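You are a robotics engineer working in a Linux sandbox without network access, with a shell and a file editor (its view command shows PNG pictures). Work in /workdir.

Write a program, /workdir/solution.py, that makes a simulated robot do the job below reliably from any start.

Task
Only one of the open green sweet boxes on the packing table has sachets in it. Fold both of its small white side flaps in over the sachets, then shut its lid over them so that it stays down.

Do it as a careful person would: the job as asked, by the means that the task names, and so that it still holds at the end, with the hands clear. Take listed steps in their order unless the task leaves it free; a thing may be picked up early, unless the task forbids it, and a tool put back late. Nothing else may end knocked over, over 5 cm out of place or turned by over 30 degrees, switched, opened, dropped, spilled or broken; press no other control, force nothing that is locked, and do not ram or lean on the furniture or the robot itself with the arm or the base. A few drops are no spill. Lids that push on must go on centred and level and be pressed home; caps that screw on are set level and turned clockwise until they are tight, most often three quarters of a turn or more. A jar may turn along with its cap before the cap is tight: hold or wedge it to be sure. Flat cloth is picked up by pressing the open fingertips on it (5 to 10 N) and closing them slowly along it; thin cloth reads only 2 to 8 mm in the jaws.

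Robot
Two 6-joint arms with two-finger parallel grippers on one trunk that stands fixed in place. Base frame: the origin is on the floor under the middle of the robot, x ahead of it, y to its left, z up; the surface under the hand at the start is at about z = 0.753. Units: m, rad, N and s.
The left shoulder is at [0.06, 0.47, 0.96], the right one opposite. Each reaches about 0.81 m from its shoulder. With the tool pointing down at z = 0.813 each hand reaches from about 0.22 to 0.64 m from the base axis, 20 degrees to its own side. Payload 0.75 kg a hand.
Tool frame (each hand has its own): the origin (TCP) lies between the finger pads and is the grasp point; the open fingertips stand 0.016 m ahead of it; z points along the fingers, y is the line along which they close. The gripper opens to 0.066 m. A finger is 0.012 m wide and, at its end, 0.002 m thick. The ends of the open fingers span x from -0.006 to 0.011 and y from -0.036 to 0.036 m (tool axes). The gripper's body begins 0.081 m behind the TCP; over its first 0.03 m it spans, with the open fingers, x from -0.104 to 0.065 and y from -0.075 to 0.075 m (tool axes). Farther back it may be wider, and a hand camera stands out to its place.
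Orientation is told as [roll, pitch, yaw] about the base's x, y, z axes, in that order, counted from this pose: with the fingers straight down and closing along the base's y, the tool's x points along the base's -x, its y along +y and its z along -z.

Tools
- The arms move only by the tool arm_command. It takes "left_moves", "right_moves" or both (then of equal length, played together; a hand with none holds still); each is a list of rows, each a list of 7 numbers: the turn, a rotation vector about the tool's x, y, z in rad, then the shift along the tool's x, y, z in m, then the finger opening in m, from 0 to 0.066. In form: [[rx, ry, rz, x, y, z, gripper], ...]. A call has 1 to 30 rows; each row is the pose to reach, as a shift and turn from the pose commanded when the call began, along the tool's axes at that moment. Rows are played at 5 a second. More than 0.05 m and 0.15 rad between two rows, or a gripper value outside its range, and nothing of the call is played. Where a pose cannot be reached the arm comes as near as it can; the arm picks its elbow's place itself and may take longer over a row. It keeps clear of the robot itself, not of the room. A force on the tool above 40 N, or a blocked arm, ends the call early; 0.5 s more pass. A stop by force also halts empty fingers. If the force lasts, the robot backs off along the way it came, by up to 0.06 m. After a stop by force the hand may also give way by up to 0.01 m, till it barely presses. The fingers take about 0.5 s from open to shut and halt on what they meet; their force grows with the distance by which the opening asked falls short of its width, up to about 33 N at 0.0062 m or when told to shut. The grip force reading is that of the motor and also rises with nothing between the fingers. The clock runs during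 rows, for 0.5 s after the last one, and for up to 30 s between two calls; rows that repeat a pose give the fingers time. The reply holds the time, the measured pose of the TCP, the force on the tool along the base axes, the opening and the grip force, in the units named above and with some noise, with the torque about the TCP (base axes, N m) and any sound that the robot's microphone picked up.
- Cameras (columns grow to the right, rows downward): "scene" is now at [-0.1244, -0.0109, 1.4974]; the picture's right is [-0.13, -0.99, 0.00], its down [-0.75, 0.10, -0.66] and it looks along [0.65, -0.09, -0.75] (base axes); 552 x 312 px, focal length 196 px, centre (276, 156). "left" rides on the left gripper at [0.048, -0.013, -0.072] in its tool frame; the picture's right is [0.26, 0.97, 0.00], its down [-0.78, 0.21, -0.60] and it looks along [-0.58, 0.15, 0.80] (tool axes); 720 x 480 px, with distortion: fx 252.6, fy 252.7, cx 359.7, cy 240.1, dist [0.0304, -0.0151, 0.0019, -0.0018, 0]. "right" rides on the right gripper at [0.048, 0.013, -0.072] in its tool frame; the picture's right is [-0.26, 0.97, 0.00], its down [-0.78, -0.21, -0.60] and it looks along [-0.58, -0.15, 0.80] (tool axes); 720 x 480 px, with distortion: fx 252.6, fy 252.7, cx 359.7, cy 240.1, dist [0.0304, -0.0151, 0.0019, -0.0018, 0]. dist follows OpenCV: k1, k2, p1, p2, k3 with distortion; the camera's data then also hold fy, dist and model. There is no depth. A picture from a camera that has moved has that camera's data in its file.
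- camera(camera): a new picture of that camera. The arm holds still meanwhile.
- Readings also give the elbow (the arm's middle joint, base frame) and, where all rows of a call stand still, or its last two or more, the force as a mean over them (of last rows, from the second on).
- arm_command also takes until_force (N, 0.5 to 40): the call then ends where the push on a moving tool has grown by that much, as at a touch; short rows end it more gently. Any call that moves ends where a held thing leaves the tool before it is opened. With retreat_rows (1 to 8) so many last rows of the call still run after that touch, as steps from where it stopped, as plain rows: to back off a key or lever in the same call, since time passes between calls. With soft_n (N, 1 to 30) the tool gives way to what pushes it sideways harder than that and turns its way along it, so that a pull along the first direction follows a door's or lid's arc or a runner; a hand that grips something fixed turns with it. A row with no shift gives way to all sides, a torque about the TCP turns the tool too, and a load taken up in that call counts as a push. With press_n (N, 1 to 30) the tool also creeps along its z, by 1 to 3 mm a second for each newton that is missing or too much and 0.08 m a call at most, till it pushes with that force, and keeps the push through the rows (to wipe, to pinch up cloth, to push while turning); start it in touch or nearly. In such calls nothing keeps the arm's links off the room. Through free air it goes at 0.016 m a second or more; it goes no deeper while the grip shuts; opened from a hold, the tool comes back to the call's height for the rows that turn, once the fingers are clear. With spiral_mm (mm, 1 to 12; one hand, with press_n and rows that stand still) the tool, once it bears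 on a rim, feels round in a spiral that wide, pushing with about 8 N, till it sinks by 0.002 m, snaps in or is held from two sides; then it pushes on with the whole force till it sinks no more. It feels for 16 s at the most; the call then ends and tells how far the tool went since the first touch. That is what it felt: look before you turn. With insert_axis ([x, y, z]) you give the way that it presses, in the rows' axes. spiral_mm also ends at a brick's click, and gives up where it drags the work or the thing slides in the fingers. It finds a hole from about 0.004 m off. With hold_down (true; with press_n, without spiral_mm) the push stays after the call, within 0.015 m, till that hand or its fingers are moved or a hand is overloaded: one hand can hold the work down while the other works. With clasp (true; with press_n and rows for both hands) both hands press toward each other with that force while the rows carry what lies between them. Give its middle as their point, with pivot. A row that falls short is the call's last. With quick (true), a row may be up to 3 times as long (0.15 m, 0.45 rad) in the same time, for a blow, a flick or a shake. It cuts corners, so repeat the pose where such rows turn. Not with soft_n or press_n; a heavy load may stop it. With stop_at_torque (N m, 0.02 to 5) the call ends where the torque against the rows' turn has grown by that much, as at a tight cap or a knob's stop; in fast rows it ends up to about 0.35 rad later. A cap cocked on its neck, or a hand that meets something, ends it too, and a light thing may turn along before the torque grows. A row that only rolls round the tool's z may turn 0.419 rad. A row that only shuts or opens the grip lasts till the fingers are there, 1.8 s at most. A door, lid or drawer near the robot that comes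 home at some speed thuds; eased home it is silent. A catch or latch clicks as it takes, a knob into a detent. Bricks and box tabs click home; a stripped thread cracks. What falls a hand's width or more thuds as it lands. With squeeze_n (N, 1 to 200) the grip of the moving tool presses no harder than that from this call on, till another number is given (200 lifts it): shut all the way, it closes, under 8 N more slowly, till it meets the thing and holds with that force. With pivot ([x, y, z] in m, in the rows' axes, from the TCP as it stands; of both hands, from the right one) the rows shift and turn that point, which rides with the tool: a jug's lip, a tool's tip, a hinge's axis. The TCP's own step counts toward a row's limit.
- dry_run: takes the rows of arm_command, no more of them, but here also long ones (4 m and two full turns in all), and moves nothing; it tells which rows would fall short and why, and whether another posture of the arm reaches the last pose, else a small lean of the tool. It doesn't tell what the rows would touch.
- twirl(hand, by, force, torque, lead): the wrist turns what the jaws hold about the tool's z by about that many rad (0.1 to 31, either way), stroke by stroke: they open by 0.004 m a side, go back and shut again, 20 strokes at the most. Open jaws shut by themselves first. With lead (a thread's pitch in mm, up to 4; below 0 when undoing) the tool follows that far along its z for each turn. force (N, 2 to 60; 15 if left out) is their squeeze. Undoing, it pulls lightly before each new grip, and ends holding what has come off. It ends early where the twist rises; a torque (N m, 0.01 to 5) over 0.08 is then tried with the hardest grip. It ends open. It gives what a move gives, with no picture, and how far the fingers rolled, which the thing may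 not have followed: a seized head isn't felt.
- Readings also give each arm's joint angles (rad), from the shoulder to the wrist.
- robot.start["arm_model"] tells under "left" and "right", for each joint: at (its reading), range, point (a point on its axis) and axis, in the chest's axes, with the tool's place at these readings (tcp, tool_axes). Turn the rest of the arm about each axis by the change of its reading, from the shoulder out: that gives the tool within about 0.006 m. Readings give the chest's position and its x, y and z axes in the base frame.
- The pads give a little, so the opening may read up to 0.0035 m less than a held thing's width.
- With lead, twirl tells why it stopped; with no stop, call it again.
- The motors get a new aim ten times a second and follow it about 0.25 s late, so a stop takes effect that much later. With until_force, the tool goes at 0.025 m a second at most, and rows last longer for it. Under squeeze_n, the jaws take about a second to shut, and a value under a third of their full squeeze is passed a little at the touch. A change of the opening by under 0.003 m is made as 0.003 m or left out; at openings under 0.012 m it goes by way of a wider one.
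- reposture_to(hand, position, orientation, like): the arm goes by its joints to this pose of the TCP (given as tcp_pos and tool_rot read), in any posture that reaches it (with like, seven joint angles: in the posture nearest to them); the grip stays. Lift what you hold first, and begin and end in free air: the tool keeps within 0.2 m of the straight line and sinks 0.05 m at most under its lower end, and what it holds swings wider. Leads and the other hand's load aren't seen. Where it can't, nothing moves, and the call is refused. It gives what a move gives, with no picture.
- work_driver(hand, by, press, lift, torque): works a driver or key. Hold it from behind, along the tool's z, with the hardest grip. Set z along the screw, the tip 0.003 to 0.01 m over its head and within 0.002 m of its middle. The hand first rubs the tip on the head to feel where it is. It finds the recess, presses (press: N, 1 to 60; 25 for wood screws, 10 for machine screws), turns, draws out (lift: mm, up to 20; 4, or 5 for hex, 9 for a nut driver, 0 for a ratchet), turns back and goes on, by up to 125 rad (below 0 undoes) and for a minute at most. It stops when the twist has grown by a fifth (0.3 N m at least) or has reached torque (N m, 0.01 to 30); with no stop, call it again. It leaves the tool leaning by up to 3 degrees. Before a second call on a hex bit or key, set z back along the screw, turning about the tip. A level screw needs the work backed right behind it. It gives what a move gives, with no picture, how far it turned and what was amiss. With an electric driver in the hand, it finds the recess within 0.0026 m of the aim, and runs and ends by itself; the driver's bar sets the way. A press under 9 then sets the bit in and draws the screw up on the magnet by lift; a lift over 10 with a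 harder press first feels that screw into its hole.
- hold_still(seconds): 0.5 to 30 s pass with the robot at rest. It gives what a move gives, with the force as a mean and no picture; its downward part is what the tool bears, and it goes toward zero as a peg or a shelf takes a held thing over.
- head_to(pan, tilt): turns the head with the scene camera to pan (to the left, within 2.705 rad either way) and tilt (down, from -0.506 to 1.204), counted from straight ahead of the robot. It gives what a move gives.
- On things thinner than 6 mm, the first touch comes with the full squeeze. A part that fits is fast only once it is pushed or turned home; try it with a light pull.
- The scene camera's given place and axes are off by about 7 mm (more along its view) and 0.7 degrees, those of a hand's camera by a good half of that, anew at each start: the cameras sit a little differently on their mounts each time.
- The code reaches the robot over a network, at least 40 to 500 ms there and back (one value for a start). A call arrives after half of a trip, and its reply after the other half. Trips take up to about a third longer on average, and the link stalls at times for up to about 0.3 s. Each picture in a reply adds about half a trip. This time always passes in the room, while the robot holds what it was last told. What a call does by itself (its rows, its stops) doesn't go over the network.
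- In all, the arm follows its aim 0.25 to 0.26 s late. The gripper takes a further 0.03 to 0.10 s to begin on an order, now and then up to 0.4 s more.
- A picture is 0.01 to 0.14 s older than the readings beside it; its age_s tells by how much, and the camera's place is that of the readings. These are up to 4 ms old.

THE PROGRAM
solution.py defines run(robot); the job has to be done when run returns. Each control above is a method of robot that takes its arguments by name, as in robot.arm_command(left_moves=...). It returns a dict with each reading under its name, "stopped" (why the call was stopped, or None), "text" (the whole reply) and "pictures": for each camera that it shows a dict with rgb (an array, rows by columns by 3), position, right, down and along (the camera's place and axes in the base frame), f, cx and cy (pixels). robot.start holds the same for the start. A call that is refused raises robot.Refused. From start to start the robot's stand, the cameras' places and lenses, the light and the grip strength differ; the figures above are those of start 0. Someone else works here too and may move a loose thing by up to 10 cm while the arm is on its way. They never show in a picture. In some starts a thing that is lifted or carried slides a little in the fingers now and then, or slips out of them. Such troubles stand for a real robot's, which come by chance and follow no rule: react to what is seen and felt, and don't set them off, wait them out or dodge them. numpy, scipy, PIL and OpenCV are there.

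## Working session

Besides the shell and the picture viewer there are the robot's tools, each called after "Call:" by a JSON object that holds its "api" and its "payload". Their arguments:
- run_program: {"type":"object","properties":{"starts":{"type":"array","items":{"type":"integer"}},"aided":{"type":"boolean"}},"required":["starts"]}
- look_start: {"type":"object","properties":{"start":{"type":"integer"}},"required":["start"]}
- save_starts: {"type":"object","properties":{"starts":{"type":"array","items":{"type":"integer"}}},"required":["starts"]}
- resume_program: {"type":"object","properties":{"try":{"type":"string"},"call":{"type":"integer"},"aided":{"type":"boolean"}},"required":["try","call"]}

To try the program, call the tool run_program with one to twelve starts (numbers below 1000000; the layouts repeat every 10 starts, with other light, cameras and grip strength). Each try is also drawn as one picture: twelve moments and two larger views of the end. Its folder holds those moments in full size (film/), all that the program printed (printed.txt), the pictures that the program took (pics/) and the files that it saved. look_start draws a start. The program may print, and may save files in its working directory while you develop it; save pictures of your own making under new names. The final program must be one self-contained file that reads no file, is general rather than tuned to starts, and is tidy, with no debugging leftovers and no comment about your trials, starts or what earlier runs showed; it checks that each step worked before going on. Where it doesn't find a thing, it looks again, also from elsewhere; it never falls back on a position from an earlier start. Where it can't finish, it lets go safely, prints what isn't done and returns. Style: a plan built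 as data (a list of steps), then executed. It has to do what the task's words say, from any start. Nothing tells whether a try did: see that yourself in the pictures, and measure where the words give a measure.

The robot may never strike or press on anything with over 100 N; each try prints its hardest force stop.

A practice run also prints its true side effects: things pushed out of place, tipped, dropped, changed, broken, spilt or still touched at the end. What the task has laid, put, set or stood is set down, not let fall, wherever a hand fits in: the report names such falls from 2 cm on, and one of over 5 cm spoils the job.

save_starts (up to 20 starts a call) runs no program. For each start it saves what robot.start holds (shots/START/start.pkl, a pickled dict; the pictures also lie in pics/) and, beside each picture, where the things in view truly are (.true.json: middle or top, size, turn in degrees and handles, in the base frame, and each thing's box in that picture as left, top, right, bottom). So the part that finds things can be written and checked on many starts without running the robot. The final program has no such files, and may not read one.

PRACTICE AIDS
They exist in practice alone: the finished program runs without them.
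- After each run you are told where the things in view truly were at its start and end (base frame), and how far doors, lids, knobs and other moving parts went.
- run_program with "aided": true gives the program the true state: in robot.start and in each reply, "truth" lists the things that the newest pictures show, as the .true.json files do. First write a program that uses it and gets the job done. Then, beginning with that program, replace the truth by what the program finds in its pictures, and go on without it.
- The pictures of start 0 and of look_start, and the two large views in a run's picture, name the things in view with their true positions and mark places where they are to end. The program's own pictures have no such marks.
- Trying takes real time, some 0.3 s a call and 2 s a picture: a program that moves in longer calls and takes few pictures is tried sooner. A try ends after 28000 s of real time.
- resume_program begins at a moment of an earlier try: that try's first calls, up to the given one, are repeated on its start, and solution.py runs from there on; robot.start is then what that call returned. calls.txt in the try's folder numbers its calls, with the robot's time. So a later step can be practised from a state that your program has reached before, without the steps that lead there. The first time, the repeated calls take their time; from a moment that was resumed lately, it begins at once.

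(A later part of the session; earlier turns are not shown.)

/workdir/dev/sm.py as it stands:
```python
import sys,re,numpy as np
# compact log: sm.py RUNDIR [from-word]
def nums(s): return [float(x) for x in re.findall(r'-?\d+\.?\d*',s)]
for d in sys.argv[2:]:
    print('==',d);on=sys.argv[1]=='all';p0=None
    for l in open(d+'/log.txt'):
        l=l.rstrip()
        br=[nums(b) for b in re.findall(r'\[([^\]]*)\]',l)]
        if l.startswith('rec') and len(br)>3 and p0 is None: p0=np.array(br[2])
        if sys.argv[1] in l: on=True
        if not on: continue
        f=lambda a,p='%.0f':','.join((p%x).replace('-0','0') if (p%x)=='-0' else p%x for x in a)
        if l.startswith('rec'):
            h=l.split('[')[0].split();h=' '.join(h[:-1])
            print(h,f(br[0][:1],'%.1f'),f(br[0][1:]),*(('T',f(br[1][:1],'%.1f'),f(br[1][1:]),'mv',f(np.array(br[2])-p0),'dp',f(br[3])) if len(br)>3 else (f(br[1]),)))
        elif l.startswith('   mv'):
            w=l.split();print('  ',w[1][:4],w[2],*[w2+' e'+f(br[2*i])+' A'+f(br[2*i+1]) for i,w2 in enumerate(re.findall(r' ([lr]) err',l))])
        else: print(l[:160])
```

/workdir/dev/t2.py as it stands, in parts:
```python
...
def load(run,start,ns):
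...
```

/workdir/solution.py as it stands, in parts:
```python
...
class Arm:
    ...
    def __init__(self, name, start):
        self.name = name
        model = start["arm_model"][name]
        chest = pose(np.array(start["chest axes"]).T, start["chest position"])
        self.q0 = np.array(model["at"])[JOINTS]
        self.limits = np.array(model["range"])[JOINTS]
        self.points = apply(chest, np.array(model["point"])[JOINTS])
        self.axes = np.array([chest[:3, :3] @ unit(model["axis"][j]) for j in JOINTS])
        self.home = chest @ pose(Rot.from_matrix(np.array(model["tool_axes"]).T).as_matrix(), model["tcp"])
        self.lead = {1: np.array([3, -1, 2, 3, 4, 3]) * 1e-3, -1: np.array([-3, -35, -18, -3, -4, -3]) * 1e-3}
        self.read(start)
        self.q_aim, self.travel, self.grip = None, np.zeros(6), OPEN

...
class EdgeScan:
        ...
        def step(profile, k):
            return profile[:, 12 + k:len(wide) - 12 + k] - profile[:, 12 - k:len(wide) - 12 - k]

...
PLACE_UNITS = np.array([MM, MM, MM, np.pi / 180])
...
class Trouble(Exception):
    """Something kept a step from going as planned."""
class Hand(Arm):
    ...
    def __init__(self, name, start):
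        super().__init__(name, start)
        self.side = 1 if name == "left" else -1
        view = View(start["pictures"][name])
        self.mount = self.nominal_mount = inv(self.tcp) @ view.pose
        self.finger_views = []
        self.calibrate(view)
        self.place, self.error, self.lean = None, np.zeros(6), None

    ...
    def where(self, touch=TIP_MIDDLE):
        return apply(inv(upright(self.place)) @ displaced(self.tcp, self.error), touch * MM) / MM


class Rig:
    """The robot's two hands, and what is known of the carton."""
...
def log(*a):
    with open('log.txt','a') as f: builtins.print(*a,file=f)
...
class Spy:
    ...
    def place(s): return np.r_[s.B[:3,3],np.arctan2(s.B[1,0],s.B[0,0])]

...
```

```bash
cd /workdir; python3 - <<'E'
import pickle
d={}
for n in range(20):
    s=pickle.load(open(f'shots/{n}/start.pkl','rb')); d[n]=[round(float(x),4) for x in s['pictures']['scene']['position']]
open('dev/inj.py','w').write('STARTS='+repr(d)+'''
def which():
    p=np.array(SPY.start['pictures']['scene']['position'])
    return min(STARTS,key=lambda n:np.linalg.norm(p-STARTS[n]))
def shift(rig,d):
    d=np.array(d)*PLACE_UNITS;log('INJECT shift',d/PLACE_UNITS)
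    rig.place=rig.place+d
    for h in rig.hands:
        if h.place is not None: h.place=h.place+d
FIRED=set()
def once(key,*starts):
    if which() in starts and key not in FIRED:
        FIRED.add(key);log('INJECT',key);return True
_survey=survey;_sight=Rig.sight;_perform=perform;_on_tab=on_tab
def survey(rig):
    f=_survey(rig)
    log('survey',None if f is None else ((f[0]-SPY.place())/PLACE_UNITS if SPY.B is not None else f[0],f[1]))
    if once('survey off',0): return f[0]+np.array([-60,70,0,15])*PLACE_UNITS,f[1]
    if once('survey none',1): return None
    return f
def sight(rig,hand,*a,**k):
    import sys
    fn=sys._getframe(1).f_code.co_name
    if fn=='tuck_tab' and hand.name=='right' and once('blind in pinch',3): raise Trouble('injected')
    if rig.angles[0]<2 and once('blind at end',3,1): raise Trouble('injected')
    r=_sight(rig,hand,*a,**k)
    if fn=='tuck_tab' and hand.name=='left' and hand.where()[1]<95:
        if once('pinch short',4): shift(rig,[2,9,0,0])
        if once('pinch high',5): shift(rig,[0,0,11,0])
        if once('pinch fwd',7): shift(rig,[7,-1,0,0])
    return r
Rig.sight=sight
def perform(rig,step):
    if step.action is fold_flaps and once('flap shift',2): shift(rig,[-50,45,0,-12])
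    if step.action is lower_lid and once('lid shift',2): shift(rig,[25,30,0,8])
    if step.action is tuck_tab and once('no tuck',6): return False
    return _perform(rig,step)
''')
E
cat dev/{ctl,vis,rig,job,spy,inj}.py > solution.py; python3 -m py_compile solution.py
```

```text
(no output)
```

Call:
{"api": "run_program", "payload": {"starts": [0,1,2,3,4,5,6,7], "aided": true}}

```text
start 0: the program ran to its end; ended at 110 s after 52 calls; force stops 0; side effects: none; picture: runs/017_start0/film.png
truly, at the start (base frame, m): left packed box left dust flap middle [0.396, 0.047, 0.83], turned to 60.0 degrees (shut 0.0, open 150.0); left packed box right dust flap middle [0.357, -0.078, 0.83], turned to 60.0 degrees (shut 0.0, open 150.0); left packed box lid middle [0.424, -0.03, 0.873], turned to 88.0 degrees (shut 0.0, open 115.0); left packed box tuck flap middle [0.416, -0.028, 0.933], turned to 62.1 degrees (shut 10.0, open 80.0); packed sweet box middle [0.374, -0.015, 0.786], turned -107.0 degrees; sweet sachet middle [0.376, -0.015, 0.776], turned -17.0 degrees; right packed box left dust flap middle [0.396, -0.171, 0.818], turned to -0.0 degrees (shut 0.0, open 150.0); sweet sachet middle [0.376, -0.015, 0.77], turned -17.0 degrees; sweet sachet middle [0.377, -0.005, 0.764], turned -17.0 degrees; sweet sachet middle [0.377, 0.005, 0.758], turned -17.0 degrees; right packed box lid middle [0.41, -0.229, 0.82], turned to -0.0 degrees (shut 0.0, open 115.0); right packed box tuck flap middle [0.361, -0.244, 0.81], turned to 10.0 degrees (shut 10.0, open 80.0); tuck flap middle [0.457, 0.293, 0.754], turned to -0.3 degrees (shut 0.0, open 90.0); tuck flap middle [0.458, 0.297, 0.755], turned to -0.3 degrees (shut 0.0, open 90.0);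 packed sweet box middle [0.41, -0.229, 0.786], turned -74.0 degrees; tuck flap middle [0.41, 0.348, 0.76], turned to -0.0 degrees (shut 0.0, open 90.0)
truly, at the end (base frame, m): left packed box left dust flap middle [0.391, 0.038, 0.818], turned to -0.0 degrees (shut 0.0, open 150.0); left packed box right dust flap middle [0.358, -0.076, 0.818], turned to -0.0 degrees (shut 0.0, open 150.0); left packed box lid middle [0.372, -0.018, 0.82], turned to -0.0 degrees (shut 0.0, open 115.0); right packed box left dust flap middle [0.396, -0.171, 0.818], turned to -0.0 degrees (shut 0.0, open 150.0); right packed box lid middle [0.41, -0.229, 0.82], turned to -0.0 degrees (shut 0.0, open 115.0); left packed box tuck flap middle [0.322, -0.004, 0.81], turned to 9.9 degrees (shut 10.0, open 80.0); packed sweet box middle [0.41, -0.229, 0.786], turned -74.0 degrees; packed sweet box middle [0.372, -0.018, 0.786], turned -106.0 degrees; tuck flap middle [0.457, 0.293, 0.754], turned to -0.3 degrees (shut 0.0, open 90.0); tuck flap middle [0.458, 0.297, 0.755], turned to -0.3 degrees (shut 0.0, open 90.0); tuck flap middle [0.41, 0.348, 0.76], turned to -0.0 degrees (shut 0.0, open 90.0); tuck flap middle [0.425, 0.345, 0.756], turned to 0.0 degrees (shut 0.0, open 90.0); tuck flap middle [0.43, 0.352, 0.759], turned to 0.0 degrees (shut 0.0, open 90.0); lid panel middle [0.463, 0.348, 0.755], turned to 0.8 degrees (shut 0.0, open 90.0); sweet sachet middle [0.554, 0.329, 0.764], turned 34.0 degrees; upper dust flap middle [0.353, 0.381, 0.755], turned to 0.0 degrees (shut 0.0, open 90.0)
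truly, parts that move: left packed box left dust flap turns from 0 (shut) to 150 (open) degrees: 60 at the start, -0 to 60 on the way, -0 at the end; left packed box right dust flap turns from 0 (shut) to 150 (open) degrees: 60 at the start, -0 to 60 on the way, -0 at the end; left packed box lid turns from 0 (shut) to 115 (open) degrees: 88 at the start, -0 to 88.5 on the way, -0 at the end; left packed box tuck flap turns from 10 (shut) to 80 (open) degrees: 62.1 at the start, -0.4 to 63.4 on the way, 9.9 at the end; right packed box left dust flap turns from 0 (shut) to 150 (open) degrees: -0 at the start, -0 to -0 on the way, -0 at the end; right packed box lid turns from 0 (shut) to 115 (open) degrees: -0 at the start, -0 to -0 on the way, -0 at the end; right packed box tuck flap turns from 10 (shut) to 80 (open) degrees: 10 at the start, 10 to 10 on the way, 10 at the end; tuck flap turns from 0 (shut) to 90 (open) degrees: -0.3 at the start, -0.3 to -0.3 on the way, -0.3 at the end

start 1: the program ran to its end; ended at 145 s after 56 calls; force stops 0; side effects: none; picture: runs/017_start1/film.png
truly, at the start (base frame, m): left packed box left dust flap middle [0.363, 0.001, 0.824], turned to 60.0 degrees (shut 0.0, open 150.0); left packed box right dust flap middle [0.316, -0.121, 0.824], turned to 60.0 degrees (shut 0.0, open 150.0); left packed box lid middle [0.385, -0.077, 0.868], turned to 88.0 degrees (shut 0.0, open 115.0); left packed box tuck flap middle [0.378, -0.075, 0.927], turned to 62.1 degrees (shut 10.0, open 80.0); packed sweet box middle [0.337, -0.059, 0.78], turned -111.0 degrees; sweet sachet middle [0.339, -0.06, 0.77], turned -21.0 degrees; sweet sachet middle [0.339, -0.06, 0.764], turned -21.0 degrees; sweet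 sachet middle [0.34, -0.05, 0.758], turned -21.0 degrees; sweet sachet middle [0.341, -0.04, 0.752], turned -21.0 degrees; right packed box lid middle [0.359, -0.275, 0.814], turned to -0.0 degrees (shut 0.0, open 115.0); right packed box left dust flap middle [0.348, -0.217, 0.813], turned to -0.0 degrees (shut 0.0, open 150.0); packed sweet box middle [0.358, -0.275, 0.78], turned -77.0 degrees; tuck flap middle [0.44, 0.243, 0.748], turned to -0.3 degrees (shut 0.0, open 90.0); tuck flap middle [0.441, 0.246, 0.749], turned to -0.3 degrees (shut 0.0, open 90.0); tape hub middle [0.389, -0.491, 0.819], turned -172.0 degrees; tape roll middle [0.389, -0.491, 0.819], turned -172.0 degrees
truly, at the end (base frame, m): left packed box left dust flap middle [0.36, 0.004, 0.813], turned to -0.0 degrees (shut 0.0, open 150.0); left packed box right dust flap middle [0.311, -0.105, 0.813], turned to -0.0 degrees (shut 0.0, open 150.0); left packed box lid middle [0.334, -0.049, 0.814], turned to -0.0 degrees (shut 0.0, open 115.0); right packed box left dust flap middle [0.348, -0.217, 0.813], turned to -0.0 degrees (shut 0.0, open 150.0); right packed box lid middle [0.359, -0.275, 0.814], turned to -0.0 degrees (shut 0.0, open 115.0); left packed box tuck flap middle [0.286, -0.028, 0.804], turned to 9.9 degrees (shut 10.0, open 80.0); packed sweet box middle [0.358, -0.275, 0.78], turned -77.0 degrees; packed sweet box middle [0.333, -0.049, 0.78], turned -114.0 degrees; tuck flap middle [0.44, 0.243, 0.748], turned to -0.3 degrees (shut 0.0, open 90.0); tuck flap middle [0.441, 0.246, 0.749], turned to -0.3 degrees (shut 0.0, open 90.0); tuck flap middle [0.397, 0.3, 0.754], turned to -0.0 degrees (shut 0.0, open 90.0); tuck flap middle [0.412, 0.297, 0.75], turned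 to 0.0 degrees (shut 0.0, open 90.0); tuck flap middle [0.417, 0.304, 0.753], turned to 0.0 degrees (shut 0.0, open 90.0); lid panel middle [0.448, 0.293, 0.748], turned to 0.4 degrees (shut 0.0, open 90.0); lid panel middle [0.45, 0.297, 0.75], turned to 0.8 degrees (shut 0.0, open 90.0); sweet sachet middle [0.539, 0.272, 0.758], turned 30.0 degrees
truly, parts that move: left packed box left dust flap turns from 0 (shut) to 150 (open) degrees: 60 at the start, -0 to 60 on the way, -0 at the end; left packed box right dust flap turns from 0 (shut) to 150 (open) degrees: 60 at the start, -0 to 60 on the way, -0 at the end; left packed box lid turns from 0 (shut) to 115 (open) degrees: 88 at the start, -0 to 89.5 on the way, -0 at the end; left packed box tuck flap turns from 10 (shut) to 80 (open) degrees: 62.1 at the start, 1.7 to 62.1 on the way, 9.9 at the end; right packed box lid turns from 0 (shut) to 115 (open) degrees: -0 at the start, -0 to -0 on the way, -0 at the end; right packed box left dust flap turns from 0 (shut) to 150 (open) degrees: -0 at the start, -0 to -0 on the way, -0 at the end; tuck flap turns from 0 (shut) to 90 (open) degrees: -0.3 at the start, -0.3 to -0.3 on the way, -0.3 at the end; tuck flap turns from 0 (shut) to 90 (open) degrees: -0.3 at the start, -0.3 to -0.3 on the way, -0.3 at the end

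start 2: the program ran to its end; ended at 109 s after 47 calls; force stops 0; side effects: none; picture: runs/017_start2/film.png
truly, at the start (base frame, m): left packed box left dust flap middle [0.427, 0.022, 0.824], turned to 60.0 degrees (shut 0.0, open 150.0); left packed box right dust flap middle [0.403, -0.107, 0.824], turned to 60.0 degrees (shut 0.0, open 150.0); left packed box lid middle [0.463, -0.051, 0.868], turned to 88.0 degrees (shut 0.0, open 115.0); left packed box tuck flap middle [0.455, -0.05, 0.928], turned to 62.1 degrees (shut 10.0, open 80.0); right packed box left dust flap middle [0.452, -0.195, 0.813], turned to -0.0 degrees (shut 0.0, open 150.0); right packed box tuck flap middle [0.425, -0.271, 0.805], turned to 10.0 degrees (shut 10.0, open 80.0); right packed box lid middle [0.473, -0.25, 0.815], turned to -0.0 degrees (shut 0.0, open 115.0); packed sweet box middle [0.473, -0.251, 0.781], turned -67.0 degrees; packed sweet box middle [0.412, -0.042, 0.781], turned -101.0 degrees; sweet sachet middle [0.414, -0.042, 0.77], turned -10.0 degrees; sweet sachet middle [0.414, -0.042, 0.765], turned -10.0 degrees; sweet sachet middle [0.414, -0.032, 0.759], turned -10.0 degrees; sweet sachet middle [0.413, -0.022, 0.753], turned -10.0 degrees; tape roll middle [0.542, -0.457, 0.82], turned -161.0 degrees; tape dispenser middle [0.513, -0.467, 0.794], turned -71.0 degrees; sweet sachet middle [0.591, -0.3, 0.751], turned 151.0 degrees
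truly, at the end (base frame, m): left packed box left dust flap middle [0.426, 0.015, 0.813], turned to -0.0 degrees (shut 0.0, open 150.0); left packed box right dust flap middle [0.404, -0.102, 0.813], turned to 0.9 degrees (shut 0.0, open 150.0); left packed box lid middle [0.413, -0.043, 0.815], turned to -0.0 degrees (shut 0.0, open 115.0); right packed box left dust flap middle [0.452, -0.195, 0.813], turned to -0.0 degrees (shut 0.0, open 150.0); right packed box tuck flap middle [0.425, -0.271, 0.805], turned to 10.0 degrees (shut 10.0, open 80.0); right packed box lid middle [0.473, -0.25, 0.815], turned to -0.0 degrees (shut 0.0, open 115.0); left packed box tuck flap middle [0.362, -0.033, 0.805], turned to 9.9 degrees (shut 10.0, open 80.0); packed sweet box middle [0.473, -0.251, 0.781], turned -67.0 degrees; packed sweet box middle [0.412, -0.043, 0.781], turned -101.0 degrees; tuck flap middle [0.459, 0.273, 0.749], turned to -0.3 degrees (shut 0.0, open 90.0); tuck flap middle [0.459, 0.277, 0.749], turned to -0.3 degrees (shut 0.0, open 90.0); tuck flap middle [0.406, 0.322, 0.755], turned to -0.0 degrees (shut 0.0, open 90.0); tuck flap middle [0.421, 0.322, 0.751], turned to 0.0 degrees (shut 0.0, open 90.0); tuck flap middle [0.425, 0.329, 0.754], turned to 0.0 degrees (shut 0.0, open 90.0); lid panel middle [0.459, 0.328, 0.75], turned to 0.8 degrees (shut 0.0, open 90.0); sweet sachet middle [0.551, 0.32, 0.759], turned 40.0 degrees
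truly, parts that move: left packed box left dust flap turns from 0 (shut) to 150 (open) degrees: 60 at the start, -0 to 60 on the way, -0 at the end; left packed box right dust flap turns from 0 (shut) to 150 (open) degrees: 60 at the start, 0.9 to 60 on the way, 0.9 at the end; left packed box lid turns from 0 (shut) to 115 (open) degrees: 88 at the start, -0 to 110.8 on the way, -0 at the end; left packed box tuck flap turns from 10 (shut) to 80 (open) degrees: 62.1 at the start, 2.3 to 62.2 on the way, 9.9 at the end; right packed box left dust flap turns from 0 (shut) to 150 (open) degrees: -0 at the start, -0 to -0 on the way, -0 at the end; right packed box tuck flap turns from 10 (shut) to 80 (open) degrees: 10 at the start, 10 to 10 on the way, 10 at the end; right packed box lid turns from 0 (shut) to 115 (open) degrees: -0 at the start, -0 to -0 on the way, -0 at the end; tuck flap turns from 0 (shut) to 90 (open) degrees: -0.3 at the start, -0.3 to -0.3 on the way, -0.3 at the end

start 3: the program ran to its end; ended at 139 s after 55 calls; force stops 0; side effects: none; picture: runs/017_start3/film.png
truly, at the start (base frame, m): left packed box left dust flap middle [0.43, 0.055, 0.83], turned to 60.0 degrees (shut 0.0, open 150.0); left packed box right dust flap middle [0.404, -0.074, 0.83], turned to 60.0 degrees (shut 0.0, open 150.0); left packed box lid middle [0.465, -0.019, 0.874], turned to 88.0 degrees (shut 0.0, open 115.0); left packed box tuck flap middle [0.457, -0.018, 0.933], turned to 62.1 degrees (shut 10.0, open 80.0); right packed box tuck flap middle [0.425, -0.238, 0.81], turned to 10.0 degrees (shut 10.0, open 80.0); right packed box left dust flap middle [0.452, -0.163, 0.819], turned to -0.0 degrees (shut 0.0,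 open 150.0); right packed box lid middle [0.473, -0.219, 0.82], turned to -0.0 degrees (shut 0.0, open 115.0); packed sweet box middle [0.472, -0.219, 0.786], turned -68.0 degrees; packed sweet box middle [0.414, -0.009, 0.786], turned -101.0 degrees; sweet sachet middle [0.416, -0.01, 0.776], turned -11.0 degrees; sweet sachet middle [0.416, -0.01, 0.77], turned -11.0 degrees; sweet sachet middle [0.416, 0.0, 0.764], turned -11.0 degrees; sweet sachet middle [0.415, 0.01, 0.758], turned -11.0 degrees; tape roll middle [0.539, -0.426, 0.825], turned -162.0 degrees; sweet sachet middle [0.59, -0.269, 0.756], turned 151.0 degrees; tape dispenser middle [0.51, -0.435, 0.799], turned -72.0 degrees
truly, at the end (base frame, m): left packed box left dust flap middle [0.434, 0.046, 0.819], turned to -0.0 degrees (shut 0.0, open 150.0); left packed box right dust flap middle [0.41, -0.07, 0.819], turned to -0.0 degrees (shut 0.0, open 150.0); left packed box lid middle [0.42, -0.011, 0.821], turned to 1.1 degrees (shut 0.0, open 115.0); right packed box left dust flap middle [0.452, -0.163, 0.819], turned to -0.0 degrees (shut 0.0, open 150.0); right packed box tuck flap middle [0.425, -0.238, 0.81], turned to 10.0 degrees (shut 10.0, open 80.0); right packed box lid middle [0.473, -0.219, 0.82], turned to -0.0 degrees (shut 0.0, open 115.0); left packed box tuck flap middle [0.362, 0.0, 0.816], turned to 58.9 degrees (shut 10.0, open 80.0); packed sweet box middle [0.472, -0.219, 0.786], turned -68.0 degrees; packed sweet box middle [0.419, -0.011, 0.786], turned -101.0 degrees; tuck flap middle [0.464, 0.305, 0.754], turned to -0.3 degrees (shut 0.0, open 90.0); tuck flap middle [0.465, 0.309, 0.755], turned to -0.3 degrees (shut 0.0, open 90.0); tuck flap middle [0.412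, 0.355, 0.76], turned to -0.0 degrees (shut 0.0, open 90.0); tuck flap middle [0.427, 0.354, 0.756], turned to 0.0 degrees (shut 0.0, open 90.0); tuck flap middle [0.432, 0.362, 0.759], turned to 0.0 degrees (shut 0.0, open 90.0); lid panel middle [0.463, 0.357, 0.754], turned to 0.4 degrees (shut 0.0, open 90.0); lid panel middle [0.465, 0.36, 0.756], turned to 0.8 degrees (shut 0.0, open 90.0)
truly, parts that move: left packed box left dust flap turns from 0 (shut) to 150 (open) degrees: 60 at the start, -0 to 60 on the way, -0 at the end; left packed box right dust flap turns from 0 (shut) to 150 (open) degrees: 60 at the start, -0 to 60 on the way, -0 at the end; left packed box lid turns from 0 (shut) to 115 (open) degrees: 88 at the start, 0.4 to 88 on the way, 1.1 at the end; left packed box tuck flap turns from 10 (shut) to 80 (open) degrees: 62.1 at the start, 2.9 to 75.6 on the way, 58.9 at the end; right packed box tuck flap turns from 10 (shut) to 80 (open) degrees: 10 at the start, 10 to 10 on the way, 10 at the end; right packed box left dust flap turns from 0 (shut) to 150 (open) degrees: -0 at the start, -0 to -0 on the way, -0 at the end; right packed box lid turns from 0 (shut) to 115 (open) degrees: -0 at the start, -0 to -0 on the way, -0 at the end; tuck flap turns from 0 (shut) to 90 (open) degrees: -0.3 at the start, -0.3 to -0.3 on the way, -0.3 at the end

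start 4: the program ran to its end; ended at 181 s after 68 calls; force stops 0; side effects: none; picture: runs/017_start4/film.png
truly, at the start (base frame, m): left packed box left dust flap middle [0.398, 0.125, 0.821], turned to 60.0 degrees (shut 0.0, open 150.0); left packed box right dust flap middle [0.378, -0.005, 0.821], turned to 60.0 degrees (shut 0.0, open 150.0); left packed box lid middle [0.437, 0.052, 0.865], turned to 88.0 degrees (shut 0.0, open 115.0); left packed box tuck flap middle [0.429, 0.054, 0.924], turned to 62.1 degrees (shut 10.0, open 80.0); right packed box left dust flap middle [0.431, -0.091, 0.81], turned to -0.0 degrees (shut 0.0, open 150.0); right packed box tuck flap middle [0.407, -0.168, 0.802], turned to 10.0 degrees (shut 10.0, open 80.0); right packed box lid middle [0.454, -0.146, 0.811], turned to -0.0 degrees (shut 0.0, open 115.0); packed sweet box middle [0.385, 0.06, 0.778], turned -98.0 degrees; sweet sachet middle [0.388, 0.06, 0.767], turned -8.0 degrees; sweet sachet middle [0.388, 0.06, 0.761], turned -8.0 degrees; sweet sachet middle [0.387, 0.07, 0.756], turned -8.0 degrees; sweet sachet middle [0.386, 0.08, 0.75], turned -8.0 degrees; packed sweet box middle [0.454, -0.146, 0.778], turned -65.0 degrees; tuck flap middle [0.42, 0.377, 0.745], turned to -0.3 degrees (shut 0.0, open 90.0); tuck flap middle [0.42, 0.381, 0.746], turned to -0.3 degrees (shut 0.0, open 90.0); tuck flap middle [0.365, 0.424, 0.752], turned to -0.0 degrees (shut 0.0, open 90.0)
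truly, at the end (base frame, m): left packed box left dust flap middle [0.403, 0.119, 0.81], turned to -0.0 degrees (shut 0.0, open 150.0); left packed box right dust flap middle [0.384, 0.002, 0.81], turned to -0.0 degrees (shut 0.0, open 150.0); left packed box lid middle [0.391, 0.061, 0.811], turned to -0.0 degrees (shut 0.0, open 115.0); right packed box left dust flap middle [0.431, -0.091, 0.81], turned to -0.0 degrees (shut 0.0, open 150.0); right packed box tuck flap middle [0.407, -0.168, 0.802], turned to 10.0 degrees (shut 10.0, open 80.0); right packed box lid middle [0.454, -0.146, 0.811], turned to -0.0 degrees (shut 0.0, open 115.0); left packed box tuck flap middle [0.34, 0.07, 0.802], turned to 9.9 degrees (shut 10.0, open 80.0); packed sweet box middle [0.454, -0.146, 0.778], turned -65.0 degrees; packed sweet box middle [0.391, 0.061, 0.778], turned -99.0 degrees; tuck flap middle [0.42, 0.377, 0.745], turned to -0.3 degrees (shut 0.0, open 90.0); tuck flap middle [0.42, 0.381, 0.746], turned to -0.3 degrees (shut 0.0, open 90.0); tuck flap middle [0.365, 0.424, 0.752], turned to -0.0 degrees (shut 0.0, open 90.0); tuck flap middle [0.38, 0.424, 0.748], turned to 0.0 degrees (shut 0.0, open 90.0); tuck flap middle [0.384, 0.431, 0.75], turned to 0.0 degrees (shut 0.0, open 90.0); lid panel middle [0.418, 0.432, 0.747], turned to 0.8 degrees (shut 0.0, open 90.0); sweet sachet middle [0.51, 0.427, 0.755], turned 42.0 degrees
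truly, parts that move: left packed box left dust flap turns from 0 (shut) to 150 (open) degrees: 60 at the start, -0 to 60 on the way, -0 at the end; left packed box right dust flap turns from 0 (shut) to 150 (open) degrees: 60 at the start, -0 to 60 on the way, -0 at the end; left packed box lid turns from 0 (shut) to 115 (open) degrees: 88 at the start, -0 to 88 on the way, -0 at the end; left packed box tuck flap turns from 10 (shut) to 80 (open) degrees: 62.1 at the start, 4.4 to 62.1 on the way, 9.9 at the end; right packed box left dust flap turns from 0 (shut) to 150 (open) degrees: -0 at the start, -0 to -0 on the way, -0 at the end; right packed box tuck flap turns from 10 (shut) to 80 (open) degrees: 10 at the start, 10 to 10 on the way, 10 at the end; right packed box lid turns from 0 (shut) to 115 (open) degrees: -0 at the start, -0 to -0 on the way, -0 at the end; tuck flap turns from 0 (shut) to 90 (open) degrees: -0.3 at the start, -0.3 to -0.3 on the way, -0.3 at the end

start 5: the program ran to its end; ended at 118 s after 50 calls; force stops 0; side effects: none; picture: runs/017_start5/film.png
truly, at the start (base frame, m): left packed box left dust flap middle [0.384, 0.045, 0.834], turned to 60.0 degrees (shut 0.0, open 150.0); left packed box right dust flap middle [0.35, -0.082, 0.834], turned to 60.0 degrees (shut 0.0, open 150.0); left packed box lid middle [0.414, -0.031, 0.877], turned to 88.0 degrees (shut 0.0, open 115.0); left packed box tuck flap middle [0.407, -0.029, 0.937], turned to 62.1 degrees (shut 10.0, open 80.0); right packed box left dust flap middle [0.393, -0.174, 0.822], turned to -0.0 degrees (shut 0.0, open 150.0); right packed box lid middle [0.41, -0.231, 0.824], turned to -0.0 degrees (shut 0.0, open 115.0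); right packed box tuck flap middle [0.361, -0.247, 0.814], turned to 10.0 degrees (shut 10.0, open 80.0); packed sweet box middle [0.409, -0.231, 0.79], turned -71.0 degrees; packed sweet box middle [0.364, -0.018, 0.79], turned -105.0 degrees; sweet sachet middle [0.367, -0.019, 0.779], turned -15.0 degrees; sweet sachet middle [0.367, -0.019, 0.774], turned -15.0 degrees; sweet sachet middle [0.367, -0.009, 0.768], turned -15.0 degrees; sweet sachet middle [0.367, 0.001, 0.762], turned -15.0 degrees; sweet sachet middle [0.524, -0.288, 0.76], turned 147.0 degrees; tape hub middle [0.463, -0.442, 0.829], turned -166.0 degrees; tape roll middle [0.463, -0.442, 0.829], turned -166.0 degrees
truly, at the end (base frame, m): left packed box left dust flap middle [0.387, 0.038, 0.822], turned to -0.0 degrees (shut 0.0, open 150.0); left packed box right dust flap middle [0.355, -0.076, 0.822], turned to -0.0 degrees (shut 0.0, open 150.0); left packed box lid middle [0.369, -0.018, 0.825], turned to 1.0 degrees (shut 0.0, open 115.0); right packed box left dust flap middle [0.393, -0.174, 0.822], turned to -0.0 degrees (shut 0.0, open 150.0); right packed box tuck flap middle [0.361, -0.247, 0.814], turned to 10.0 degrees (shut 10.0, open 80.0); right packed box lid middle [0.41, -0.231, 0.824], turned to -0.0 degrees (shut 0.0, open 115.0); left packed box tuck flap middle [0.311, -0.002, 0.82], turned to 62.6 degrees (shut 10.0, open 80.0); packed sweet box middle [0.409, -0.231, 0.79], turned -71.0 degrees; packed sweet box middle [0.368, -0.018, 0.79], turned -106.0 degrees; tuck flap middle [0.434, 0.293, 0.758], turned to -0.3 degrees (shut 0.0, open 90.0); tuck flap middle [0.435, 0.297, 0.758], turned to -0.3 degrees (shut 0.0, open 90.0); tuck flap middle [0.385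, 0.346, 0.764], turned to -0.0 degrees (shut 0.0, open 90.0); tuck flap middle [0.4, 0.344, 0.76], turned to 0.0 degrees (shut 0.0, open 90.0); tuck flap middle [0.405, 0.351, 0.763], turned to 0.0 degrees (shut 0.0, open 90.0); lid panel middle [0.438, 0.348, 0.759], turned to 0.8 degrees (shut 0.0, open 90.0); sweet sachet middle [0.529, 0.333, 0.768], turned 36.0 degrees
truly, parts that move: left packed box left dust flap turns from 0 (shut) to 150 (open) degrees: 60 at the start, -0 to 60 on the way, -0 at the end; left packed box right dust flap turns from 0 (shut) to 150 (open) degrees: 60 at the start, -0 to 60 on the way, -0 at the end; left packed box lid turns from 0 (shut) to 115 (open) degrees: 88 at the start, 0.7 to 88 on the way, 1 at the end; left packed box tuck flap turns from 10 (shut) to 80 (open) degrees: 62.1 at the start, 62.1 to 69 on the way, 62.6 at the end; right packed box left dust flap turns from 0 (shut) to 150 (open) degrees: -0 at the start, -0 to -0 on the way, -0 at the end; right packed box lid turns from 0 (shut) to 115 (open) degrees: -0 at the start, -0 to -0 on the way, -0 at the end; right packed box tuck flap turns from 10 (shut) to 80 (open) degrees: 10 at the start, 10 to 10 on the way, 10 at the end; tuck flap turns from 0 (shut) to 90 (open) degrees: -0.3 at the start, -0.3 to -0.3 on the way, -0.3 at the end

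start 6: the program ran to its end; ended at 75 s after 32 calls; force stops 0; side effects: none; picture: runs/017_start6/film.png
truly, at the start (base frame, m): left packed box left dust flap middle [0.423, 0.042, 0.823], turned to 60.0 degrees (shut 0.0, open 150.0); left packed box right dust flap middle [0.399, -0.087, 0.823], turned to 60.0 degrees (shut 0.0, open 150.0); left packed box lid middle [0.459, -0.032, 0.866], turned to 88.0 degrees (shut 0.0, open 115.0); left packed box tuck flap middle [0.451, -0.03, 0.926], turned to 62.1 degrees (shut 10.0, open 80.0); right packed box left dust flap middle [0.448, -0.175, 0.811], turned to -0.0 degrees (shut 0.0, open 150.0); right packed box tuck flap middle [0.422, -0.251, 0.803], turned to 10.0 degrees (shut 10.0, open 80.0); right packed box lid middle [0.47, -0.231, 0.813], turned to -0.0 degrees (shut 0.0, open 115.0); packed sweet box middle [0.408, -0.022, 0.779], turned -101.0 degrees; packed sweet box middle [0.469, -0.231, 0.779], turned -67.0 degrees; sweet sachet middle [0.41, -0.023, 0.769], turned -10.0 degrees; sweet sachet middle [0.41, -0.023, 0.763], turned -10.0 degrees; sweet sachet middle [0.41, -0.013, 0.757], turned -10.0 degrees; sweet sachet middle [0.409, -0.003, 0.751], turned -10.0 degrees; tuck flap middle [0.401, 0.342, 0.753], turned to -0.0 degrees (shut 0.0, open 90.0); tuck flap middle [0.454, 0.293, 0.747], turned to -0.3 degrees (shut 0.0, open 90.0); tuck flap middle [0.454, 0.297, 0.748], turned to -0.3 degrees (shut 0.0, open 90.0)
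truly, at the end (base frame, m): left packed box left dust flap middle [0.421, 0.036, 0.811], turned to -0.0 degrees (shut 0.0, open 150.0); left packed box right dust flap middle [0.4, -0.081, 0.811], turned to -0.0 degrees (shut 0.0, open 150.0); left packed box lid middle [0.408, -0.022, 0.814], turned to 1.1 degrees (shut 0.0, open 115.0); right packed box left dust flap middle [0.448, -0.175, 0.811], turned to -0.0 degrees (shut 0.0, open 150.0); right packed box tuck flap middle [0.422, -0.251, 0.803], turned to 10.0 degrees (shut 10.0, open 80.0); right packed box lid middle [0.47, -0.231, 0.813], turned to -0.0 degrees (shut 0.0, open 115.0); left packed box tuck flap middle [0.35, -0.011, 0.808], turned to 59.6 degrees (shut 10.0, open 80.0); packed sweet box middle [0.469, -0.231, 0.779], turned -67.0 degrees; packed sweet box middle [0.408, -0.022, 0.779], turned -100.0 degrees; tuck flap middle [0.454, 0.293, 0.747], turned to -0.3 degrees (shut 0.0, open 90.0); tuck flap middle [0.454, 0.297, 0.748], turned to -0.3 degrees (shut 0.0, open 90.0); tuck flap middle [0.401, 0.342, 0.753], turned to -0.0 degrees (shut 0.0, open 90.0); tuck flap middle [0.416, 0.341, 0.749], turned to 0.0 degrees (shut 0.0, open 90.0); tuck flap middle [0.421, 0.349, 0.752], turned to 0.0 degrees (shut 0.0, open 90.0); lid panel middle [0.454, 0.348, 0.748], turned to 0.8 degrees (shut 0.0, open 90.0); sweet sachet middle [0.546, 0.34, 0.757], turned 40.0 degrees
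truly, parts that move: left packed box left dust flap turns from 0 (shut) to 150 (open) degrees: 60 at the start, -0 to 60 on the way, -0 at the end; left packed box right dust flap turns from 0 (shut) to 150 (open) degrees: 60 at the start, -0 to 60 on the way, -0 at the end; left packed box lid turns from 0 (shut) to 115 (open) degrees: 88 at the start, 0.5 to 88 on the way, 1.1 at the end; left packed box tuck flap turns from 10 (shut) to 80 (open) degrees: 62.1 at the start, 59.6 to 72.6 on the way, 59.6 at the end; right packed box left dust flap turns from 0 (shut) to 150 (open) degrees: -0 at the start, -0 to -0 on the way, -0 at the end; right packed box tuck flap turns from 10 (shut) to 80 (open) degrees: 10 at the start, 10 to 10 on the way, 10 at the end; right packed box lid turns from 0 (shut) to 115 (open) degrees: -0 at the start, -0 to -0 on the way, -0 at the end; tuck flap turns from 0 (shut) to 90 (open) degrees: -0 at the start, -0 to -0 on the way, -0 at the end

start 7: the program ran to its end; ended at 187 s after 68 calls; force stops 0; side effects: box was pushed out of place; picture: runs/017_start7/film.png
truly, at the start (base frame, m): left packed box left dust flap middle [0.395, 0.047, 0.818], turned to 60.0 degrees (shut 0.0, open 150.0); left packed box right dust flap middle [0.37, -0.081, 0.818], turned to 60.0 degrees (shut 0.0, open 150.0); left packed box lid middle [0.431, -0.026, 0.862], turned to 88.0 degrees (shut 0.0, open 115.0); left packed box tuck flap middle [0.423, -0.025, 0.921], turned to 62.1 degrees (shut 10.0, open 80.0); right packed box left dust flap middle [0.419, -0.17, 0.807], turned to -0.0 degrees (shut 0.0, open 150.0); right packed box lid middle [0.441, -0.225, 0.808], turned to -0.0 degrees (shut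 0.0, open 115.0); right packed box tuck flap middle [0.393, -0.246, 0.799], turned to 10.0 degrees (shut 10.0, open 80.0); packed sweet box middle [0.44, -0.226, 0.775], turned -67.0 degrees; packed sweet box middle [0.38, -0.017, 0.775], turned -101.0 degrees; sweet sachet middle [0.382, -0.017, 0.764], turned -11.0 degrees; sweet sachet middle [0.382, -0.007, 0.753], turned -11.0 degrees; sweet sachet middle [0.381, 0.003, 0.747], turned -11.0 degrees; sweet sachet middle [0.382, -0.017, 0.758], turned -11.0 degrees; tuck flap middle [0.427, 0.299, 0.742], turned to -0.3 degrees (shut 0.0, open 90.0); tuck flap middle [0.427, 0.302, 0.743], turned to -0.3 degrees (shut 0.0, open 90.0); sweet sachet middle [0.559, -0.275, 0.745], turned 151.0 degrees
truly, at the end (base frame, m): left packed box left dust flap middle [0.466, 0.038, 0.807], turned to -0.0 degrees (shut 0.0, open 150.0); left packed box right dust flap middle [0.434, -0.076, 0.807], turned to -0.0 degrees (shut 0.0, open 150.0); left packed box lid middle [0.448, -0.019, 0.808], turned to -0.0 degrees (shut 0.0, open 115.0); right packed box left dust flap middle [0.419, -0.17, 0.807], turned to -0.0 degrees (shut 0.0, open 150.0); right packed box lid middle [0.441, -0.225, 0.808], turned to -0.0 degrees (shut 0.0, open 115.0); right packed box tuck flap middle [0.393, -0.246, 0.799], turned to 10.0 degrees (shut 10.0, open 80.0); packed sweet box middle [0.44, -0.226, 0.775], turned -67.0 degrees; left packed box tuck flap middle [0.398, -0.004, 0.799], turned to 9.9 degrees (shut 10.0, open 80.0); packed sweet box middle [0.447, -0.018, 0.775], turned -106.0 degrees; tuck flap middle [0.427, 0.299, 0.742], turned to -0.3 degrees (shut 0.0, open 90.0); tuck flap middle [0.427, 0.302, 0.743], turned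 to -0.3 degrees (shut 0.0, open 90.0); sweet sachet middle [0.631, 0.201, 0.745], turned -168.0 degrees; sweet sachet middle [0.68, 0.174, 0.768], turned -65.0 degrees; sweet sachet middle [0.638, 0.249, 0.756], turned -67.0 degrees; sweet sachet middle [0.694, 0.168, 0.78], turned -81.0 degrees; sweet sachet middle [0.692, 0.216, 0.79], turned -79.0 degrees
truly, parts that move: left packed box left dust flap turns from 0 (shut) to 150 (open) degrees: 60 at the start, -0 to 60 on the way, -0 at the end; left packed box right dust flap turns from 0 (shut) to 150 (open) degrees: 60 at the start, -0 to 60 on the way, -0 at the end; left packed box lid turns from 0 (shut) to 115 (open) degrees: 88 at the start, -0 to 88 on the way, -0 at the end; left packed box tuck flap turns from 10 (shut) to 80 (open) degrees: 62.1 at the start, 3.2 to 80 on the way, 9.9 at the end; right packed box left dust flap turns from 0 (shut) to 150 (open) degrees: -0 at the start, -0 to -0 on the way, -0 at the end; right packed box lid turns from 0 (shut) to 115 (open) degrees: -0 at the start, -0 to -0 on the way, -0 at the end; right packed box tuck flap turns from 10 (shut) to 80 (open) degrees: 10 at the start, 10 to 10 on the way, 10 at the end; tuck flap turns from 0 (shut) to 90 (open) degrees: -0.3 at the start, -0.3 to -0.3 on the way, -0.3 at the end
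```

```bash
cd /workdir; python3 dev/sm.py "lower the" runs/017_start7 | head -22; python3 dev/sm.py "INJECT" runs/017_start{3,4,5} | grep -v "   push\|   with\|   pres\|thud\|   loca\|^done" | cut -c1-110 | awk '/^==/{n=0} n++<17'; python3 dev/sm.py all runs/017_start0 | head -12
```

```text
== runs/017_start7
done: lower the lid part way
   tuck t59 l e0,0,-1 A-41,110,55
rec 8 l d4 e0.79 31.3 55,0,0 T 31.6 52,0,0 mv 1,1,0,0 dp 1,-5,4,-1
   tuck t63 l e2,-1,0 A-38,85,56 r e-1,-1,0 A-41,-116,85
rec 9 l d4 e0.74 31.5 54,0,0 T 31.6 52,0,0 mv 1,1,0,0 dp 1,-5,4,-1
INJECT pinch fwd
INJECT shift [ 7. -1.  0.  0.]
   tuck t66 l e2,-1,1 A-38,77,57
   tuck t68 l e0,0,0 A-40,64,56
   tuck t75 l e0,0,-1 A-48,64,26
rec10 r d4 e0.33 1.6 58,0,0 T 22.6 48,0,0 mv -15,-7,72,-2 dp 28,6,-68,0
rec10 r d22 e0.41 -1.2 -6,0,0 T 22.6 48,0,0 mv -15,-7,72,-2 dp 59,1,-63,13
tuck the lid's tab in: the right camera doesn't show the box where it was
   with t84 l e0,0,-1 A-47,114,38
   with t91 l e-1,0,0 A-20,150,156
   with t93 r e1,1,5 A-19,-149,160
survey (array([-2.7,  7.4, 10.6, -3.7]), array([32. , -5. ,  0.1,  0.3]))
   loca t107 l e1,1,1 A-19,152,156 r e1,2,1 A-19,-148,157
rec12 l d22 e0.81 28.7 40,0,0 T 27.7 48,0,0 mv 66,-10,0,-4 dp 1,-2,5,-2
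rec13 r d22 e0.88 27.8 39,0,0 T 27.7 48,0,0 mv 66,-10,0,-4 dp -2,-2,4,-1
   tuck t116 l e-1,0,0 A-46,110,50
== runs/017_start3
INJECT blind in pinch
tuck the lid's tab in: injected
survey (array([-6.8, 14.7, -1.1, -1.2]), array([16. , -5. , -0. , -0.3]))
rec11 l d22 e0.81 14.3 50,0,0 T 14.5 52,0,0 mv 6,-1,0,0 dp 0,3,-2,2
rec12 r d22 e0.84 14.6 47,0,0 T 14.5 52,0,0 mv 6,-1,0,0 dp -6,2,-4,1
not done: tuck the lid's tab in
INJECT blind at end
press the lid shut: injected
survey (array([-3.9, 16.6, -1.1,  0.3]), array([ 0. , 47.1, -0. , -0.2]))
rec14 l d22 e0.76 0.8 49,0,0 T 1.1 49,0,0 mv 5,-2,0,0 dp 1,4,-3,2
rec15 r d22 e0.82 1.4 49,0,0 T 1.1 49,0,0 mv 5,-2,0,0 dp -4,1,-5,1
== runs/017_start4
INJECT pinch short
INJECT shift [2. 9. 0. 0.]
   tuck t65 l e-1,0,-1 A-42,78,54
   tuck t68 l e1,0,0 A-40,64,55
   tuck t69 l e0,0,0 A-42,64,55
   tuck t76 l e0,0,0 A-48,64,27
rec10 r d4 e0.83 31.2 30,0,0 T 30.8 52,0,0 mv 2,1,0,0 dp -7,5,-4,1
tuck the lid's tab in: the tab didn't follow the fingers
survey (array([-2.1, -3.3,  7.6,  2. ]), array([31.2, 29.6,  0.5,  0.1]))
rec12 l d22 e0.86 30.7 40,-1,0 T 30.8 52,0,0 mv 2,1,0,0 dp -1,0,4,1
rec13 r d22 e0.88 31.0 39,-1,1 T 30.8 52,0,0 mv 2,1,0,0 dp -4,4,-3,0
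   tuck t115 l e-1,0,0 A-43,109,56
rec14 l d4 e0.75 30.7 39,0,0 T 30.8 52,0,0 mv 2,1,0,0 dp -6,2,-2,1
   tuck t120 l e0,0,-1 A-43,85,54 r e0,-1,0 A-40,-116,85
rec15 l d4 e0.73 30.7 38,0,0 T 30.8 52,0,0 mv 2,1,0,0 dp -6,2,-3,1
   tuck t123 l e1,-1,-2 A-42,77,53
== runs/017_start5
INJECT pinch high
INJECT shift [ 0.  0. 11.  0.]
   tuck t58 l e2,0,0 A-37,77,60
   tuck t59 l e1,1,-1 A-38,65,59
   tuck t66 l e-1,-1,0 A-50,63,26
rec10 r d4 e0.83 15.8 46,0,1 T 15.9 52,0,0 mv 2,3,0,0 dp -1,-1,7,0
tuck the lid's tab in: the tab didn't follow the fingers
survey (array([16.8, -6.3, -5.1,  2.1]), array([15.8, 45.5,  0. ,  0.9]))
rec12 l d22 e0.84 14.7 51,0,1 T 13.8 52,0,0 mv 4,1,0,-1 dp -4,-4,-3,1
rec13 r d22 e0.90 13.9 51,0,1 T 13.8 52,0,0 mv 4,1,0,-1 dp 0,-1,5,0
not done: tuck the lid's tab in
rec14 l d4 e0.69 -2.8 70,2,-4 T 1.0 53,0,0 mv 3,0,0,-1 dp 1,-3,4,0
rec15 r d4 e0.82 1.4 52,2,-4 T 1.0 53,0,0 mv 3,0,0,-1 dp 0,-1,4,0
== runs/017_start0
survey (array([-5.1, 11.4, -1.1, -2.1]), array([88., 52., 60., 60.]))
INJECT survey off
   loca t8 l e0,1,3 A-20,151,158 r e1,-1,0 A-19,-152,155
rec 1 l d22 e0.83 88.1 48,59,56 T 88.0 52,60,60 mv 0,0,0,0 dp -4,5,-3,0
rec 2 r d22 e0.81 87.4 53,59,59 T 88.0 52,60,60 mv 0,0,0,0 dp 3,-6,0,-3
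done: find the open box with the sachets
   fold t16 l e-2,0,-1 A-6,92,62 r e4,2,2 A-1,-89,64
rec 3 l d4 e0.90 88.3 53,60,59 T 88.0 52,60,60 mv 0,0,0,0 dp -2,-1,0,-1
rec 4 r d4 e0.90 88.1 53,60,59 T 88.0 52,60,60 mv 0,0,0,0 dp 0,-2,0,-2
   fold t21 l e-1,-1,-1 A4,75,56 r e0,3,1 A6,-72,56
     arm_command ['heard: thud, thud'] None
```

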